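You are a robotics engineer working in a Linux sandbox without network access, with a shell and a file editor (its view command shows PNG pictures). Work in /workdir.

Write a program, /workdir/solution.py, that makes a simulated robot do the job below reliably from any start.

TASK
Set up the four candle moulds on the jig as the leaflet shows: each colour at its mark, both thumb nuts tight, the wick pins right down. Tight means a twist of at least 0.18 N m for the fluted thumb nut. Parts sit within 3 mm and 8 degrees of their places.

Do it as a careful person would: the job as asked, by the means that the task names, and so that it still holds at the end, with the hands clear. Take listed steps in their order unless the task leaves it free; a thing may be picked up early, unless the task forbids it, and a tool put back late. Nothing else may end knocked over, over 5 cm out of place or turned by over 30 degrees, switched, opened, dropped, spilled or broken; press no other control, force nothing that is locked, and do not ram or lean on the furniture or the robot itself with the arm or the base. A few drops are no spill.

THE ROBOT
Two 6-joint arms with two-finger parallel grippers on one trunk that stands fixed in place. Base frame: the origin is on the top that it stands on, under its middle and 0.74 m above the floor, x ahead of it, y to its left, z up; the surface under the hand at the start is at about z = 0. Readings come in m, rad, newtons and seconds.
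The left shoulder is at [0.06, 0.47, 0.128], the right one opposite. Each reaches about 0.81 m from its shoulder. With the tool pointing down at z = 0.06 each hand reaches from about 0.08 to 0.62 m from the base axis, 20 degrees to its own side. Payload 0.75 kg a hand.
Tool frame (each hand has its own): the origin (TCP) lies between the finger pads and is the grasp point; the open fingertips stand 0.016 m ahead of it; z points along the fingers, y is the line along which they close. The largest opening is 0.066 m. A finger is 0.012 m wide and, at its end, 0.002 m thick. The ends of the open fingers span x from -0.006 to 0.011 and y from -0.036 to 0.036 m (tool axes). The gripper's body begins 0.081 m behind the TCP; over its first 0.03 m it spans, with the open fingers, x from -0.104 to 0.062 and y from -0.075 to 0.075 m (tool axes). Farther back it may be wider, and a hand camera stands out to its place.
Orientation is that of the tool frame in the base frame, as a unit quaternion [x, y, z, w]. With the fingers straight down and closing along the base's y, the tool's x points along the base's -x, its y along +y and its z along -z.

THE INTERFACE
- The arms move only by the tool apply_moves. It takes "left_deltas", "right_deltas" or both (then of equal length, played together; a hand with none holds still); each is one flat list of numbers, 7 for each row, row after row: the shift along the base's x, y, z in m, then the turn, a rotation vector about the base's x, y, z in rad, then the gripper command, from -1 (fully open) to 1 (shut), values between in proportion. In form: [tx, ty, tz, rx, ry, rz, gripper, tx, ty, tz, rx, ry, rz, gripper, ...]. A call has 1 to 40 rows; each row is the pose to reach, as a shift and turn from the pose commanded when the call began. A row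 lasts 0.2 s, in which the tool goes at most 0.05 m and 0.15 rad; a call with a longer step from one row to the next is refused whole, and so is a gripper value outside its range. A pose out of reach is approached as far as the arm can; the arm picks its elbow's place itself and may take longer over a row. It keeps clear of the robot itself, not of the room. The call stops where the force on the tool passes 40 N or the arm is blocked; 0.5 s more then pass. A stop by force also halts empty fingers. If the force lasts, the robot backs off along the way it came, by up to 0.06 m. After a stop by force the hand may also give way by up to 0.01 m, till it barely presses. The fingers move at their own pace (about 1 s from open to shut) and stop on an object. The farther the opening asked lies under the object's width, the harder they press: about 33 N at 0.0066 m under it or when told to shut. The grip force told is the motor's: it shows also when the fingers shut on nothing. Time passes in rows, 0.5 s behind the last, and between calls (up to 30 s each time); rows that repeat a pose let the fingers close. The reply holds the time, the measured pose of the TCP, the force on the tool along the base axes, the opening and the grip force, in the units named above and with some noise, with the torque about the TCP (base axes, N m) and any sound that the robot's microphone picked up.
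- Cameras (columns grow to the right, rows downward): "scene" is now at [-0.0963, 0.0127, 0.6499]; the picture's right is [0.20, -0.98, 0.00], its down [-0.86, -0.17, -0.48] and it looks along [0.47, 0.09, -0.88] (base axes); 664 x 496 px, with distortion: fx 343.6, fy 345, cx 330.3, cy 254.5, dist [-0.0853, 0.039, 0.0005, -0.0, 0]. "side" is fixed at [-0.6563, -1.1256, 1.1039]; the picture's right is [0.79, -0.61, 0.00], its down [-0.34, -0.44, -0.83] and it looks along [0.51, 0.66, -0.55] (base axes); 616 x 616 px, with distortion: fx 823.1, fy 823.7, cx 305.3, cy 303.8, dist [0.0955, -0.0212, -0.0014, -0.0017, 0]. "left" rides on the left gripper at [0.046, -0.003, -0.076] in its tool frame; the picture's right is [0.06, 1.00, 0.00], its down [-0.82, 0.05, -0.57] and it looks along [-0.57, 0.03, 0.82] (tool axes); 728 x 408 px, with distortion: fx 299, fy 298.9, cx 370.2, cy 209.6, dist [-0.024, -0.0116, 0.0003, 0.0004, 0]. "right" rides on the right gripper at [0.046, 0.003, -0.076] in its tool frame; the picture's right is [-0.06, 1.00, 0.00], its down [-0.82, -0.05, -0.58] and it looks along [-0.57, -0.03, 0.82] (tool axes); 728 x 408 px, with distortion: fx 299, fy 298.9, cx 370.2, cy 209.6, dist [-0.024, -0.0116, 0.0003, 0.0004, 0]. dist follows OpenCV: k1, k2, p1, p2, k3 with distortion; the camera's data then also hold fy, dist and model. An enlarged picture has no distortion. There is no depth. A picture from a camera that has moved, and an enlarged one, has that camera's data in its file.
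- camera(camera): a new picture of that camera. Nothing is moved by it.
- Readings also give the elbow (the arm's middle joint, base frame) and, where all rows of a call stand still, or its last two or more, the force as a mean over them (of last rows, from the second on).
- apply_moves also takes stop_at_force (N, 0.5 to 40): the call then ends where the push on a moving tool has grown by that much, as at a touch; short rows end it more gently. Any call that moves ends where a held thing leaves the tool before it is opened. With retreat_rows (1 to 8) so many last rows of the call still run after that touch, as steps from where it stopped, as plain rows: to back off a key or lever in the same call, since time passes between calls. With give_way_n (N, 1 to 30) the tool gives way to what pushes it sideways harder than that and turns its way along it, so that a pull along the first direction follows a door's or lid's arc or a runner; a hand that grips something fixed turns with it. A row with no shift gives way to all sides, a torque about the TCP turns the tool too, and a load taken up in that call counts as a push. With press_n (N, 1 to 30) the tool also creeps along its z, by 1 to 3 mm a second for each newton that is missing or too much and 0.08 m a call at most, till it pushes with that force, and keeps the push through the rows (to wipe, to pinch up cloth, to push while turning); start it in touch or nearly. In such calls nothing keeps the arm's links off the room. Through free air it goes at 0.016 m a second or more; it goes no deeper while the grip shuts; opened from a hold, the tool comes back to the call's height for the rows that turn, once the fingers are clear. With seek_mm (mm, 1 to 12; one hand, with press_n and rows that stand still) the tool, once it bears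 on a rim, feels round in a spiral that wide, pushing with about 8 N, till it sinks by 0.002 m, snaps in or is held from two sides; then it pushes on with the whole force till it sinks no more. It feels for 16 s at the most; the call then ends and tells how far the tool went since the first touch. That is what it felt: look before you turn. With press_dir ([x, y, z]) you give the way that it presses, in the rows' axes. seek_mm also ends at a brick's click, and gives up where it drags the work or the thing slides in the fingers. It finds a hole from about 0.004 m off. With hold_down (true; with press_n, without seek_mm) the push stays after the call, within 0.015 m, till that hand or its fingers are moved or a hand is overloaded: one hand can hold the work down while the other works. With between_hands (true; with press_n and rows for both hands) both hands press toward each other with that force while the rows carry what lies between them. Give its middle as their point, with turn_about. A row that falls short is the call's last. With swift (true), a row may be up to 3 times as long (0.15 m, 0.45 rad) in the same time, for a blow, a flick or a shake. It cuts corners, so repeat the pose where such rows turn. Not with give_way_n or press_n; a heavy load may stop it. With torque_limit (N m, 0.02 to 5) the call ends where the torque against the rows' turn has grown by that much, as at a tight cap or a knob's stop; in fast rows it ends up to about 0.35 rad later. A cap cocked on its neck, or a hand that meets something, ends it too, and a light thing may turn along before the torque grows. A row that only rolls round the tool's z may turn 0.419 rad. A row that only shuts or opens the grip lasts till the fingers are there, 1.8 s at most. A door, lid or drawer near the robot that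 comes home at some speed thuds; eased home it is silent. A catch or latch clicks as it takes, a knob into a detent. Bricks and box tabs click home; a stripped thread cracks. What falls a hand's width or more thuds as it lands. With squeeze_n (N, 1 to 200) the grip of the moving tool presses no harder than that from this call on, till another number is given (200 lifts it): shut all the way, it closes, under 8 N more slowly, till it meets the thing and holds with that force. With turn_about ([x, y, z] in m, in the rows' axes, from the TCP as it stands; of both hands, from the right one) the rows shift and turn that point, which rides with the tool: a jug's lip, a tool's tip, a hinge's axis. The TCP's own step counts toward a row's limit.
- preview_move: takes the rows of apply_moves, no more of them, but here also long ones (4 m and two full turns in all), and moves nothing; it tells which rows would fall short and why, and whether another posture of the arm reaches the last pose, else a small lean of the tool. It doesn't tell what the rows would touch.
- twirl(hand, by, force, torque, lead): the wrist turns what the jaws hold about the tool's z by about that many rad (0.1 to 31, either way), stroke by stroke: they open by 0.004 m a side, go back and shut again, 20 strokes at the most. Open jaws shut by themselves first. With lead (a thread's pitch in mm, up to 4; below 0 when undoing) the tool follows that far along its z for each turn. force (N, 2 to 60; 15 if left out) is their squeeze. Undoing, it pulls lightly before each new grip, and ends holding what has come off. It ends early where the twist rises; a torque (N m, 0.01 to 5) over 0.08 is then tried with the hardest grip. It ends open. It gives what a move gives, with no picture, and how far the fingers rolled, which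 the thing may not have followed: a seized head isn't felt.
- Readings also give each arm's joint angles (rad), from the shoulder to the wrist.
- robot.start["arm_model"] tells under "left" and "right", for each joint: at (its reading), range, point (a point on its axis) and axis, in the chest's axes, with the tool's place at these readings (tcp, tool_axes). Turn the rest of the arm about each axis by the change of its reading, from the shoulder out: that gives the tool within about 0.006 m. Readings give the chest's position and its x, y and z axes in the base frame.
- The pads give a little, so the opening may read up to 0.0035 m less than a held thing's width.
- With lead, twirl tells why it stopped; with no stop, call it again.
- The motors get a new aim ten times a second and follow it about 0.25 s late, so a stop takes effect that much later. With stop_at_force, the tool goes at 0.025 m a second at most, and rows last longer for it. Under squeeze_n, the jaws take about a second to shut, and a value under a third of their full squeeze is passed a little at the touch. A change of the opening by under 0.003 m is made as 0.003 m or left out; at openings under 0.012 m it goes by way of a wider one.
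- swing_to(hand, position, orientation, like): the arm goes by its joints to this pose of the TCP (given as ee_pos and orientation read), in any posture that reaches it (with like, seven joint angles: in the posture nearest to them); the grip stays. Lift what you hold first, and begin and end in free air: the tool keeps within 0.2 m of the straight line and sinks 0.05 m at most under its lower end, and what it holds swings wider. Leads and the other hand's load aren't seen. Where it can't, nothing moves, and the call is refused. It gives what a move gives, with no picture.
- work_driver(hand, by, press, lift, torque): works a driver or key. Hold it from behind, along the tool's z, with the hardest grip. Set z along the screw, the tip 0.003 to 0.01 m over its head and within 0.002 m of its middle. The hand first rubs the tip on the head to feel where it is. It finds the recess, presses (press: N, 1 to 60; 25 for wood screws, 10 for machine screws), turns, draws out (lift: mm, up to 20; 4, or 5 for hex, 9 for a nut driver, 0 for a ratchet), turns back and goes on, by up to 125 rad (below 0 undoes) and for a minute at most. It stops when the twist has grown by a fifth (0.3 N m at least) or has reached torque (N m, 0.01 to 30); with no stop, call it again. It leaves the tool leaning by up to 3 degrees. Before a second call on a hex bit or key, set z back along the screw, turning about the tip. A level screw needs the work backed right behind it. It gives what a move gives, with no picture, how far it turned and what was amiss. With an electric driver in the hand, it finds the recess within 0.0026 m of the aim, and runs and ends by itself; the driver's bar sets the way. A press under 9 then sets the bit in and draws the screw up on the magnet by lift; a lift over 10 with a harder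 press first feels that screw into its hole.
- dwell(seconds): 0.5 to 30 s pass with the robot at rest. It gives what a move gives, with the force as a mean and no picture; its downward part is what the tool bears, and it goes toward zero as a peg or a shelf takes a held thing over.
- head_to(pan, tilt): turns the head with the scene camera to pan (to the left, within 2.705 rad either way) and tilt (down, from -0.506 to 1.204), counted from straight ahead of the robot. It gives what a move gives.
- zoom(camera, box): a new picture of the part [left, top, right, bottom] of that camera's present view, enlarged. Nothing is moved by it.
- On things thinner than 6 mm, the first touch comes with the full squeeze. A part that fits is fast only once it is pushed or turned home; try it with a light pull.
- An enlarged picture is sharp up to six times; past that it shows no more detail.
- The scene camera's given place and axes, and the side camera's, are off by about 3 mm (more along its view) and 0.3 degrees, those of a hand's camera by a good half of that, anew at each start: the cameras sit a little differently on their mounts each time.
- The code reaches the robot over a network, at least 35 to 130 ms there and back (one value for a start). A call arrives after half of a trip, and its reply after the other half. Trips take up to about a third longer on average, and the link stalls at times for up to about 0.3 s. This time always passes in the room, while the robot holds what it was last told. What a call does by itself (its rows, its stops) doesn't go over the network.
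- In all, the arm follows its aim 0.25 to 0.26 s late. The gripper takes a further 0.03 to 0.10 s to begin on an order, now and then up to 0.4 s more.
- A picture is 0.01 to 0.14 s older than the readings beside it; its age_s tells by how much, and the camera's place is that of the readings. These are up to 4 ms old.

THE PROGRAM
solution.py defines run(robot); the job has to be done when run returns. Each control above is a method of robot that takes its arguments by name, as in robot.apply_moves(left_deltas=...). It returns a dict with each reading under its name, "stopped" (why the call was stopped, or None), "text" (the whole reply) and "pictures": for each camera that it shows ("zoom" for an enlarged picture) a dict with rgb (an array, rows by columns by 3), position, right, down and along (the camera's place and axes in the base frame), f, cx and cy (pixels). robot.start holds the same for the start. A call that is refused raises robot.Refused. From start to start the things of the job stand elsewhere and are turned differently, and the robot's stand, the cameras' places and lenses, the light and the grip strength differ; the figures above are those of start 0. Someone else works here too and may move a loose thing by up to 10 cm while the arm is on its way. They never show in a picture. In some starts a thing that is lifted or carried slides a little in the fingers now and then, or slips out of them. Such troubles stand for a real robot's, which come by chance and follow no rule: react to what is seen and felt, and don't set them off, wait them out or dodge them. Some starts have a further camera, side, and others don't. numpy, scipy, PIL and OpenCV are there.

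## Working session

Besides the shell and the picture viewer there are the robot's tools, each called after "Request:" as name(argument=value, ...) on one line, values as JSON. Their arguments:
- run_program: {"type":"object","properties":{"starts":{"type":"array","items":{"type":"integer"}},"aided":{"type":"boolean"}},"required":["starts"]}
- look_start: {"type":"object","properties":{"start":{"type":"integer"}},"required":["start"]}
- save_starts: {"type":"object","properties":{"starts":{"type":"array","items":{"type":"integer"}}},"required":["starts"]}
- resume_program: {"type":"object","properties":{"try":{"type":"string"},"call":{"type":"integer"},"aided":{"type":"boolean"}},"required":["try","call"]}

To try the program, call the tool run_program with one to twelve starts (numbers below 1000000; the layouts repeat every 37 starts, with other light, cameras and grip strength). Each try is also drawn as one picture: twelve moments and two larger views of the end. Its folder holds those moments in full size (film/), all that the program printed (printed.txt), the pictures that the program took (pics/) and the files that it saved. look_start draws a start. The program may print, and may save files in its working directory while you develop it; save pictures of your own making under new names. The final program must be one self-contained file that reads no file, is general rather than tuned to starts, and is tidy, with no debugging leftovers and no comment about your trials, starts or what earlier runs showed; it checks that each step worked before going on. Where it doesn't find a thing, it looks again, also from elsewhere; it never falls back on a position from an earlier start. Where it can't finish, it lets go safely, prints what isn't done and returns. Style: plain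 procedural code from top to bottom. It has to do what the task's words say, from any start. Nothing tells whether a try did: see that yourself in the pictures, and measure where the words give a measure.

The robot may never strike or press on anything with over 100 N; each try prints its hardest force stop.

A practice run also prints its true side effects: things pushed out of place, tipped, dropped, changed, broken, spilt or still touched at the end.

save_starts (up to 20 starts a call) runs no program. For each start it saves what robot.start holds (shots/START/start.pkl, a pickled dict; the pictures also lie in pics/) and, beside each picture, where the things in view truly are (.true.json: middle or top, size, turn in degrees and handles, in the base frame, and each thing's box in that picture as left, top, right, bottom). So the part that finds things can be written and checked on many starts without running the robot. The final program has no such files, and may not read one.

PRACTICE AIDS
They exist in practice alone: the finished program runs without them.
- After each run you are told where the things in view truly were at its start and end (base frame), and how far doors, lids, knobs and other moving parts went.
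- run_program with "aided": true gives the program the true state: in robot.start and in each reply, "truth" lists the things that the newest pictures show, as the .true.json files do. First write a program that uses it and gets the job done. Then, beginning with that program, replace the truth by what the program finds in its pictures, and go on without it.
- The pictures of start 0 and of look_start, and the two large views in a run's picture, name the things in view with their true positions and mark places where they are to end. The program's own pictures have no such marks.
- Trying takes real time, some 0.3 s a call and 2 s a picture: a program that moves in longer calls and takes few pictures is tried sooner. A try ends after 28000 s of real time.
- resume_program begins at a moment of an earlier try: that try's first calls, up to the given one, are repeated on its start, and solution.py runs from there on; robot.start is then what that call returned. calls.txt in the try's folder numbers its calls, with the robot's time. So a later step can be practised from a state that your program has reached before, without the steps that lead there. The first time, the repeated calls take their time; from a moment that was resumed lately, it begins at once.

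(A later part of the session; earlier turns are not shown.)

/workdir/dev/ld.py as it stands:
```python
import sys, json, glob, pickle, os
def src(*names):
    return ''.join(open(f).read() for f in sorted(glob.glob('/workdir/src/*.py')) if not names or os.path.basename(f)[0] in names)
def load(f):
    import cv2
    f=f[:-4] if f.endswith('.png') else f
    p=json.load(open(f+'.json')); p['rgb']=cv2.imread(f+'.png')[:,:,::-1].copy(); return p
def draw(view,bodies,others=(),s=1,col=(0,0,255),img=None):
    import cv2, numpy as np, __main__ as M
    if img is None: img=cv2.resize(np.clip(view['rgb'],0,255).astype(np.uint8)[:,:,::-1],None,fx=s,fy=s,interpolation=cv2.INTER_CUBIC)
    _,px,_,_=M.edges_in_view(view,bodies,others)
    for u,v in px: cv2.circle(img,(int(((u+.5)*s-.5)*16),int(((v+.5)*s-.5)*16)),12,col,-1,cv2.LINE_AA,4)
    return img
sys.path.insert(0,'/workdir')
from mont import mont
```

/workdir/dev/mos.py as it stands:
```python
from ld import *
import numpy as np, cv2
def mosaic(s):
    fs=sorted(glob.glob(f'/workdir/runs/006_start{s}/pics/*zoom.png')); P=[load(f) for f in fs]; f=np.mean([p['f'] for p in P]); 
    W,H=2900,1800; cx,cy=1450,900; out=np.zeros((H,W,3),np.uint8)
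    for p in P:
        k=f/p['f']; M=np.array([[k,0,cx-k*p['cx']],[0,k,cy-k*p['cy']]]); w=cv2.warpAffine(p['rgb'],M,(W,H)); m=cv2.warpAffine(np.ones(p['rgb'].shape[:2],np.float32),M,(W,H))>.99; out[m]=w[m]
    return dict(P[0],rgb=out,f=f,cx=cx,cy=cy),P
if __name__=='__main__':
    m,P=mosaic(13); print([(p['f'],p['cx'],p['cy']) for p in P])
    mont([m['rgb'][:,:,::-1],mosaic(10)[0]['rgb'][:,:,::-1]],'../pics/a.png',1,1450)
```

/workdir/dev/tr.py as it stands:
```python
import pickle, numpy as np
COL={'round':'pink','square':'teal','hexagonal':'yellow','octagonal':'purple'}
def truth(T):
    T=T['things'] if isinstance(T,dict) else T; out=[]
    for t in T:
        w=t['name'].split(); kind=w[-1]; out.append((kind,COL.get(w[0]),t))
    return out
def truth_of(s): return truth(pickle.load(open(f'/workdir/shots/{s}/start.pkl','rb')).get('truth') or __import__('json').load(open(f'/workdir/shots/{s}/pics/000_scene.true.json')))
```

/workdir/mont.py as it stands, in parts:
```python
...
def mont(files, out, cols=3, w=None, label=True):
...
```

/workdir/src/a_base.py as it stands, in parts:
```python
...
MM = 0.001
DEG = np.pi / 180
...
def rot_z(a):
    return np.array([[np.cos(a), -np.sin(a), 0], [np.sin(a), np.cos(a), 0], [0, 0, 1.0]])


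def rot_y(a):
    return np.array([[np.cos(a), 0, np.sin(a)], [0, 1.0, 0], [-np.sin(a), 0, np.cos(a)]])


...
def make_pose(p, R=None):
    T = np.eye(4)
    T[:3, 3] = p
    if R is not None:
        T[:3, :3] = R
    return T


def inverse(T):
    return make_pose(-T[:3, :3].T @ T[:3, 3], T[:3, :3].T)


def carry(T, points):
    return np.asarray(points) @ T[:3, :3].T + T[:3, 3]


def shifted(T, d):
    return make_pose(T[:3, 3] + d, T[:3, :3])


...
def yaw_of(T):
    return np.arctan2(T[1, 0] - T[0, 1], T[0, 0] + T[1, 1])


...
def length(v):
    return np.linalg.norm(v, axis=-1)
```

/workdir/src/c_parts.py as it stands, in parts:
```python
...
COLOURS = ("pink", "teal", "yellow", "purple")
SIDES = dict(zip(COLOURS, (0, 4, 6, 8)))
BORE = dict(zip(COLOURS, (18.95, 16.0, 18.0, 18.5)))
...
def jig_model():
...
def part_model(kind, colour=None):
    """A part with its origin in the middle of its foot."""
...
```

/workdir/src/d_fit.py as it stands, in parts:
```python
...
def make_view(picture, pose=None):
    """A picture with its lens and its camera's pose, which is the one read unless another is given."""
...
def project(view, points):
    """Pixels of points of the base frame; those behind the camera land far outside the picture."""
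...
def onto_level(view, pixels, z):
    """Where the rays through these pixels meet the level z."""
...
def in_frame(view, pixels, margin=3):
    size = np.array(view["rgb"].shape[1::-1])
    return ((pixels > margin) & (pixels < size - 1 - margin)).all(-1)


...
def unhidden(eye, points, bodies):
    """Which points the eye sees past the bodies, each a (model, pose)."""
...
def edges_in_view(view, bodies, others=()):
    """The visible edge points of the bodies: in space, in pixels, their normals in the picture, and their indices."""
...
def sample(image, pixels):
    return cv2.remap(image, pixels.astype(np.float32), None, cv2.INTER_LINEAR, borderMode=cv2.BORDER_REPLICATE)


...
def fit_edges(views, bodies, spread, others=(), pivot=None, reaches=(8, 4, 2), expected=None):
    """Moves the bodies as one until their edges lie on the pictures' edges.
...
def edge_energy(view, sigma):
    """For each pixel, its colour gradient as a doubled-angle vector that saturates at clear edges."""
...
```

View /workdir/pics/a.png

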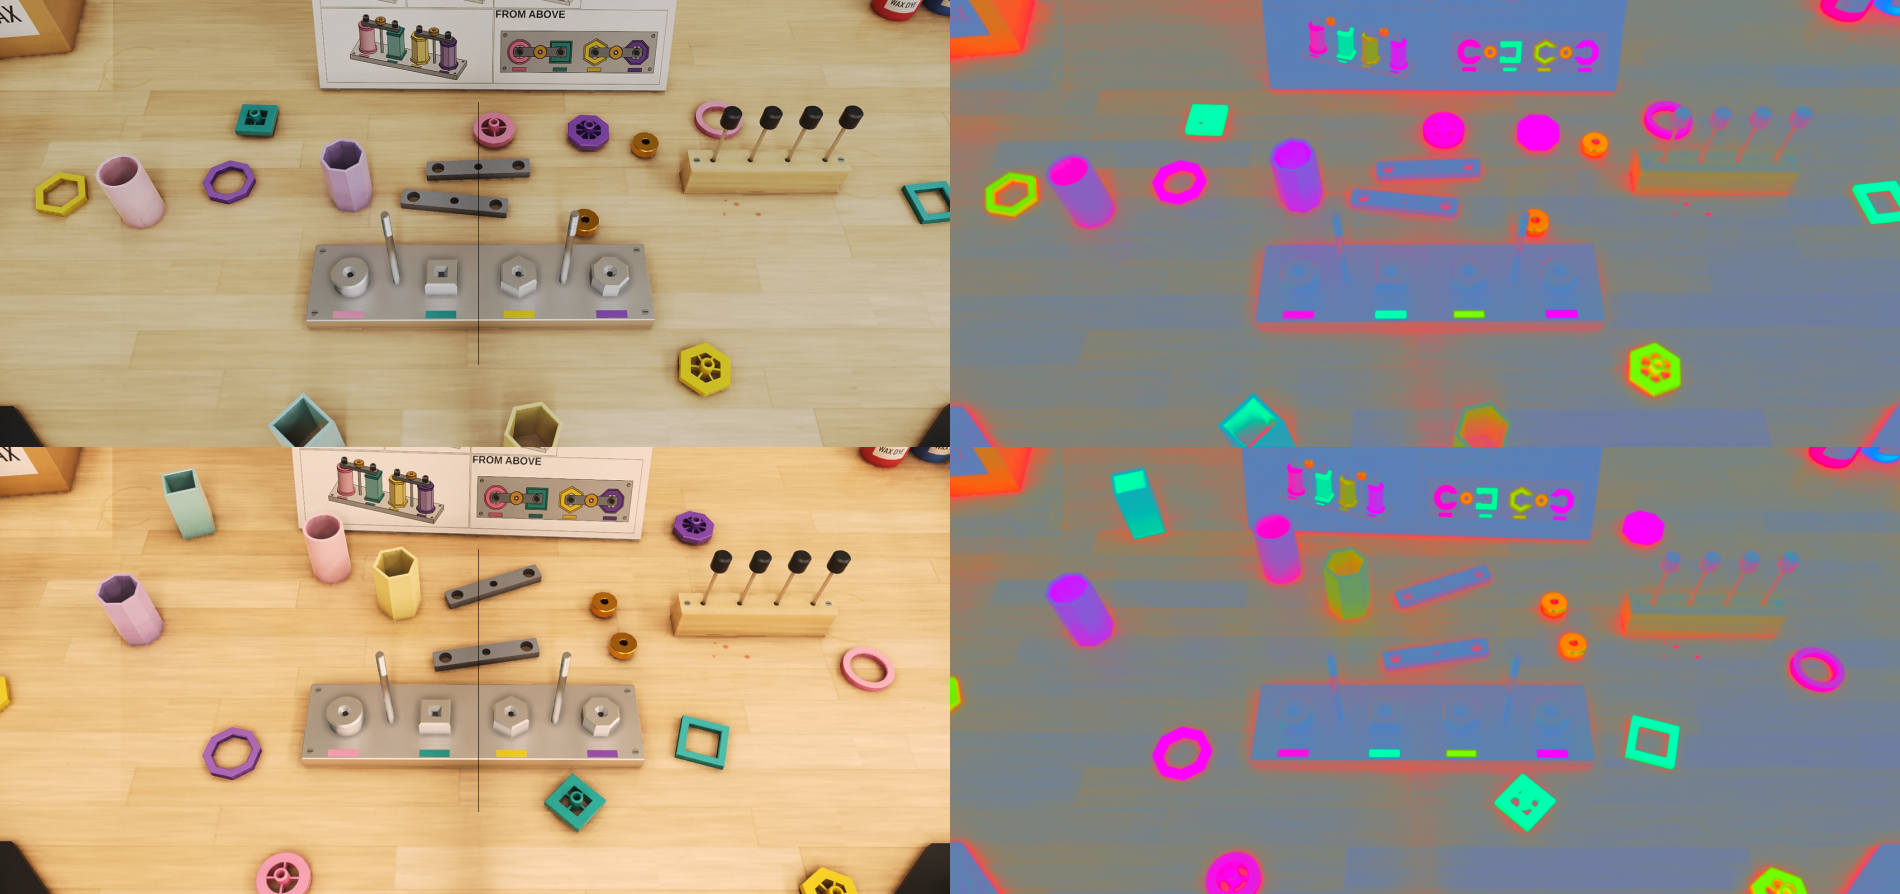

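```bash
cd /workdir; cat > src/g_find.py <<'E'
# ---------------------------------------------------------------- finding things in a picture

JIG = jig_model()
HUE = {"bar": "steel", "nut": "brass", "pin": "black"}
SPAN = {"seal": 54 * MM, "tube": 48 * MM, "cap": 48 * MM, "bar": 26 * MM, "nut": 30 * MM, "pin": 18 * MM, "jig": 90 * MM}


def ramp(x, zero, one):
    return np.clip((x - zero) / (one - zero), 0, 1)


def wood_of(view):
    """The table's colour in a picture (logarithms), which all other colours are measured from."""
    c = np.log(view["rgb"][::4, ::4].reshape(-1, 3) + 12)
    red, blue = c[:, 0] - c[:, 1], c[:, 2] - c[:, 1]
    wooden = (red > 0) & (red < 0.3) & (blue < -0.13) & (blue > -0.6) & (c[:, 1] > 4.6)
    return np.median(c[wooden], 0) if wooden.sum() > 100 else np.log([222, 200, 156])


def likeness(view, hue):
    """For each pixel, how well it has one of the kit's colours (0 to 1)."""
    if "tint" not in view["cache"]:
        c = np.log(cv2.GaussianBlur(view["rgb"], (0, 0), 0.8) + 12) - np.float32(view.setdefault("wood", wood_of(view)))
        view["cache"]["tint"] = c[..., 0] - c[..., 1], c[..., 2] - c[..., 1], c.mean(2)
    red, blue, light = view["cache"]["tint"]
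    if hue == "pink":
        return ramp(blue, 0.05, 0.15) * ramp(red, -0.01, 0.05) * ramp(blue - 1.2 * red, 0.3, 0.18) * ramp(light, -1.5, -1.1)
    if hue == "purple":
        return ramp(blue - 1.2 * red, 0.1, 0.22) * ramp(red, -0.01, 0.05) * ramp(light, -1.5, -1.1)
    if hue == "teal":
        return ramp(red, -0.11, -0.18) * ramp(blue, -0.08, 0.02)
    if hue == "yellow":
        return ramp(-blue - 2 * red, 0.03, 0.15) * ramp(blue, -0.03, -0.1)
    if hue == "brass":
        return ramp(blue, -0.3, -0.5) * ramp(red, 0.1, 0.2)
    if hue == "steel":
        return ramp(blue, 0.04, 0.14) * ramp(np.abs(red + 0.05), 0.14, 0.08) * ramp(light, -1.4, -1.1)
    if hue == "black":
        return ramp(light, -0.6, -0.9) * ramp(blue, -0.25, -0.1) * ramp(np.abs(red), 0.3, 0.2)
    return ramp(np.abs(red - 0.02), 0.16, 0.1) * ramp(blue, 0.17, 0.12) * ramp(blue, -0.4, -0.3)


def level_map(view, image, centre, radius, z, cell_size):
    """An image laid on the level z around a centre, and the place of each of its cells."""
    steps = np.arange(-radius, radius + cell_size / 2, cell_size)
    grid = np.stack(np.meshgrid(centre[0] + steps, centre[1] + steps, [z], indexing="ij"), -1)[:, :, 0]
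    pixels = project(view, grid)
    return sample(image, pixels) * in_frame(view, pixels, 0), grid


def likely_places(view, hue, span, centre, radius, z, count):
    """The middles of the best patches of a colour and of a size."""
    flat, grid = level_map(view, likeness(view, hue), centre, radius + span, z, 3 * MM)
    size = span / (3 * MM)
    contrast = cv2.GaussianBlur(flat, (0, 0), 0.4 * size) - 0.8 * cv2.GaussianBlur(flat, (0, 0), 0.9 * size)
    peaks = (contrast >= cv2.dilate(contrast, np.ones((int(size / 2) | 1,) * 2))) & (contrast > 0.03)
    peaks &= length(grid[..., :2] - centre[:2]) < radius
    return grid[peaks][np.argsort(-contrast[peaks])[:count]]


def patch_of(view, point, radius, grain=MM):
    """The part of a picture around a point, resampled so that a pixel there is about one grain."""
    scale = carry(inverse(view["pose"]), point)[2] / view["f"][0] / grain
    half = int(radius / grain)
    offset = half - scale * project(view, point)
    source = view["rgb"] if scale > 0.6 else cv2.blur(view["rgb"], (int(1 / scale + 0.5),) * 2)
    rgb = cv2.warpAffine(source, np.c_[np.eye(2) * scale, offset], (2 * half + 1,) * 2, borderMode=cv2.BORDER_REPLICATE)
    return dict(view, rgb=rgb, f=view["f"] * scale, centre=view["centre"] * scale + offset, cache={},
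                wood=view.setdefault("wood", wood_of(view)))


def covered(view, bodies, stride=2):
    """Which pixels of a picture the bodies cover."""
    height, width = view["rgb"].shape[:2]
    pixels = np.stack(np.meshgrid(np.arange(0, width, stride), np.arange(0, height, stride)), -1)
    hidden = ~unhidden(view["pose"][:3, 3], onto_level(view, pixels, -2 * MM), bodies).reshape(pixels.shape[:2])
    return cv2.warpAffine(hidden.astype(np.float32), np.eye(2, 3) * stride, (width, height), borderMode=cv2.BORDER_REPLICATE)


def colour_stencil(view, model, pose, free=1.0):
    """Weights that are positive on a body's image and negative on a seam around it."""
    inside = covered(view, [(model, pose)])
    seam = (cv2.dilate(inside, np.ones((11, 11))) - cv2.dilate(inside, np.ones((3, 3)))) * free
    return inside * free / max((inside * free).sum(), 0.4 * inside.sum(), 1) - 0.6 * seam / max(seam.sum(), 1)


def slid_onto(patch, hue, model, pose, z, reach):
    """The body shifted over the level z to where its colour and its edges match best, and how well they do."""
    _, pixels, normals, _ = edges_in_view(patch, [(model, pose)])
    stencil = np.zeros(patch["rgb"].shape, np.float32)
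    stencil[..., 0] = colour_stencil(patch, model, pose)
    doubled = np.c_[normals[:, 0] ** 2 - normals[:, 1] ** 2, 2 * normals[:, 0] * normals[:, 1]]
    np.add.at(stencil[..., 1:], tuple(np.rint(pixels[:, ::-1]).astype(int).T), 1.5 * doubled / max(len(pixels), 20))
    image = np.dstack([likeness(patch, hue), edge_energy(patch, 1.3)]).astype(np.float32)
    score = cv2.matchTemplate(image, stencil[reach:-reach, reach:-reach], cv2.TM_CCORR)
    shift = np.array(np.unravel_index(score.argmax(), score.shape))[::-1] - reach
    middle = np.array(patch["rgb"].shape[:2]) // 2
    a, b = onto_level(patch, [middle, middle + shift], z)
    return score.max(), shifted(pose, b - a)


def middle_of(model, pose):
    return carry(pose, (model["points"].min(0) + model["points"].max(0)) / 2)


def radius_of(model):
    return length(np.ptp(model["points"], axis=0)) / 2


def colour_match(view, hue, model, pose, others):
    """How well a body's image has its colour and its surroundings have not, where other bodies do not hide them."""
    middle, radius = middle_of(model, pose), radius_of(model)
    patch, eye = patch_of(view, middle, radius + 10 * MM, max(MM, radius / 60)), view["pose"][:3, 3]
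    nearer = [(m, p) for m, p in others if length(p[:3, 3] - eye) < length(pose[:3, 3] - eye) and m is not JIG]
    return float((likeness(patch, hue) * colour_stencil(patch, model, pose, 1 - covered(patch, nearer, 3))).sum())


def spot(view, kind, hue, model, stances, centre, radius, others=(), loose=(1.5 * MM, 0.5 * DEG), count=6):
    """The places within a radius where a thing may be, in one of the stances, as (score, pose), best first.

    loose tells how far its height and its lean may differ from the stance's.
    """
    z = np.mean([middle_of(model, stance)[2] for stance in stances])
    grain = max(MM, radius_of(model) / 70)
    guesses, found = [], []
    for place in likely_places(view, hue, SPAN[kind], centre, radius, z, count):
        reach = int((8 * MM + 0.35 * radius_of(model)) / grain)
        patch = patch_of(view, place, radius_of(model) + (reach + 5) * grain, grain)
        starts = [shifted(stance, (place - middle_of(model, stance)) * [1, 1, 0]) for stance in stances]
        guesses.append(max((slid_onto(patch, hue, model, pose, z, reach) for pose in starts), key=lambda guess: guess[0]))
    for rough, pose in sorted(guesses, key=lambda guess: -guess[0])[:4]:
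        if rough > 0.35:
            middle = middle_of(model, pose)
            coarse = 2.5 * grain * view["f"][0] / length(middle - view["pose"][:3, 3])
            motion, share, _ = fit_edges([view], [(model, pose)], [4 * MM, 4 * MM, loose[0], loose[1], loose[1], 8 * DEG], others,
                                         middle, (max(4, 1.5 * coarse), max(3, coarse), 3, 2, 2))
            found.append((share * max(colour_match(view, hue, model, motion @ pose, others), 0) ** 0.5, motion @ pose))
    return sorted(found, key=lambda fit: -fit[0])


def period_of(part):
    """The least turn about its axis that leaves a part the same; nothing for a round one."""
    sides = {"bar": 2, "nut": 12, "pin": 0}.get(part["kind"], SIDES.get(part["colour"]))
    return 2 * np.pi / sides if sides else 0.0


def turned_stances(stance, period, step):
    return [make_pose([0, 0, 0], rot_z(yaw)) @ stance for yaw in np.linspace(0, period, max(1, round(period / step)), False)]


def upright_stances(part, z=0.0):
    return turned_stances(make_pose([0, 0, z]), period_of(part), (9 if part["kind"] == "bar" else 15) * DEG)


def lying_stances(part):
    """A tube on its side."""
    return turned_stances(make_pose([0, 0, (BORE[part["colour"]] + 3.3) * MM], rot_y(90 * DEG)), np.pi, 12 * DEG)


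def new_part(kind, colour=None):
    return {"kind": kind, "colour": colour, "name": f"{colour} {kind}" if colour else kind, "model": part_model(kind, colour),
            "hue": HUE.get(kind, colour), "pose": None, "seat": None}


def spot_part(view, part, stances, centre, radius, others=(), **options):
    return spot(view, part["kind"], part["hue"], part["model"], stances, centre, radius, others, **options)


def big_things(view, beyond):
    """Points on the leaflet, the box, the tins and the walls: the feet of all that is large and not table."""
    strange = (1 - likeness(view, "wood")) * (1 - likeness(view, "black"))
    flat, grid = level_map(view, strange, np.array([beyond + 0.1, 0.1]), 0.9, 0.0, 4 * MM)
    mask = cv2.morphologyEx((flat > 0.5).astype(np.uint8), cv2.MORPH_CLOSE, np.ones((3, 3)))
    mask = cv2.morphologyEx(mask, cv2.MORPH_OPEN, np.ones((3, 25)))
    mask = cv2.morphologyEx(mask, cv2.MORPH_CLOSE, np.ones((15, 3)))
    mask = cv2.morphologyEx(mask, cv2.MORPH_OPEN, np.ones((17, 25))) * (grid[..., 0] > beyond)
    feet = grid[(np.cumsum(mask, 0) == 1) & (mask > 0)][::2]
    return np.vstack([feet + [0.15 * z, 0, z] for z in np.arange(0.0, 0.26, 0.015)])


E
cd dev; cat > f1.py <<'E'
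from mos import *
from tr import *
import time
exec(src())
np.set_printoptions(precision=2,suppress=True,linewidth=200)
ims=[]
for s in map(int,sys.argv[1:]):
    m,_=mosaic(s); v=make_view(m); T=truth_of(s); t0=time.time()
    k=950/v['f'][0]; v=dict(v,rgb=cv2.resize(v['rgb'],None,fx=k,fy=k,interpolation=cv2.INTER_AREA),f=v['f']*k,centre=(v['centre']+.5)*k-.5)
    F=spot(v,'jig','steel',JIG,[make_pose([0,0,0],rot_z(a*DEG)) for a in(-12,-6,0,6,12)],np.array([.28,.05]),.35,loose=(4*MM,.4*DEG),count=8)
    J1=F[0][1]; J=make_pose([*J1[:2,3],0],rot_z(yaw_of(J1))); v['pose']=J@inverse(J1)@v['pose']
    print(s,'jig',[round(f[0],2) for f in F],J1[:3,3]*1000,yaw_of(J)/DEG,'%.1f'%(time.time()-t0))
    img=draw(v,[(JIG,J)]); line=''
    for kind,col in[(k,c) for k in('tube','cap','seal') for c in COLOURS]+[('bar',None),('nut',None),('pin',None)]:
        p=new_part(kind,col); F=spot_part(v,p,upright_stances(p,.0045*(kind=='pin')),J[:3,3],.68,[(JIG,J)],count=10 if col is None else 6,**({'loose':(.002,2*DEG)} if kind=='pin' else {}))
        if kind=='tube' and (not F or F[0][0]<.5): F=sorted(F+spot_part(v,p,lying_stances(p),J[:3,3],.68,[(JIG,J)]),key=lambda f:-f[0])
        n={'bar':2,'nut':2,'pin':4}.get(kind,1); tt=[t for k,c,t in T if (k,c)==(kind,col)]
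        e=[min(length(middle_of(p['model'],f[1])[:2]-t['centre'][:2]) for t in tt)*1000 for f in F[:n]] if tt else []
        line+=' %s%s '%(kind,(col or '')[:2])+'/'.join('%.0f'%(f[0]*100) for f in F[:n+1])+(' BAD%.0f'%max(e) if e and max(e)>7 else '')
        for f in F[:n]: draw(v,[(p['model'],f[1])],img=img,col=(255,0,0))
    for u,w in project(v,big_things(v,J[0,3]+.12))[::1]: cv2.circle(img,(int(u),int(w)),1,(0,160,0),-1)
    print(line,'%.1f'%(time.time()-t0)); ims.append(img[200:1150,300:2100])
mont(ims[:2],'../pics/a.png',1,1700)
E
python3 f1.py 13 10 1
```

```text
13 jig [np.float64(0.78), np.float64(0.78), np.float64(0.22), np.float64(0.17)] [239.99 151.06  -3.53] -0.018524156974365984 1.7
 tubepi 77/25 tubete 43/41 BAD273 tubeye 74/21 tubepu 77/20 cappi 91/28 capte 86/34 capye 89/25 cappu 87/32 sealpi 93/33 sealte 87/45 sealye 93/27 sealpu 93/33 bar 88/88/38 nut 89/82/29 pin 78/76/74/73 7.7
10 jig [np.float64(0.79), np.float64(0.77), np.float64(0.18), np.float64(0.14)] [283.72 202.81   9.02] -0.05405605107264172 1.4
 tubepi 77/77 BAD7 tubete 78/23 tubeye 82/23 tubepu 83/83 cappi 92/30 BAD8 capte 63/50 capye 92/30 cappu 84/27 sealpi 93/31 sealte 90/43 BAD8 sealye 90/34 BAD8 sealpu 91/22 bar 91/91/46 nut 81/79/33 pin 76/76/73/72 6.3
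1 jig [np.float64(0.79), np.float64(0.79), np.float64(0.21), np.float64(0.14)] [288.94  -4.2   -4.93] 0.033151059728931655 1.8
 tubepi 78/78 tubete 80/22 tubeye 66/21 tubepu 75/75 cappi 89/38 capte 83/35 capye 85/40 cappu 84/34 sealpi 64/41 sealte 97/40 sealye 90/28 sealpu 93/36 bar 87/48/34 nut 82/75/34 pin 78/78/76/73 6.4
```

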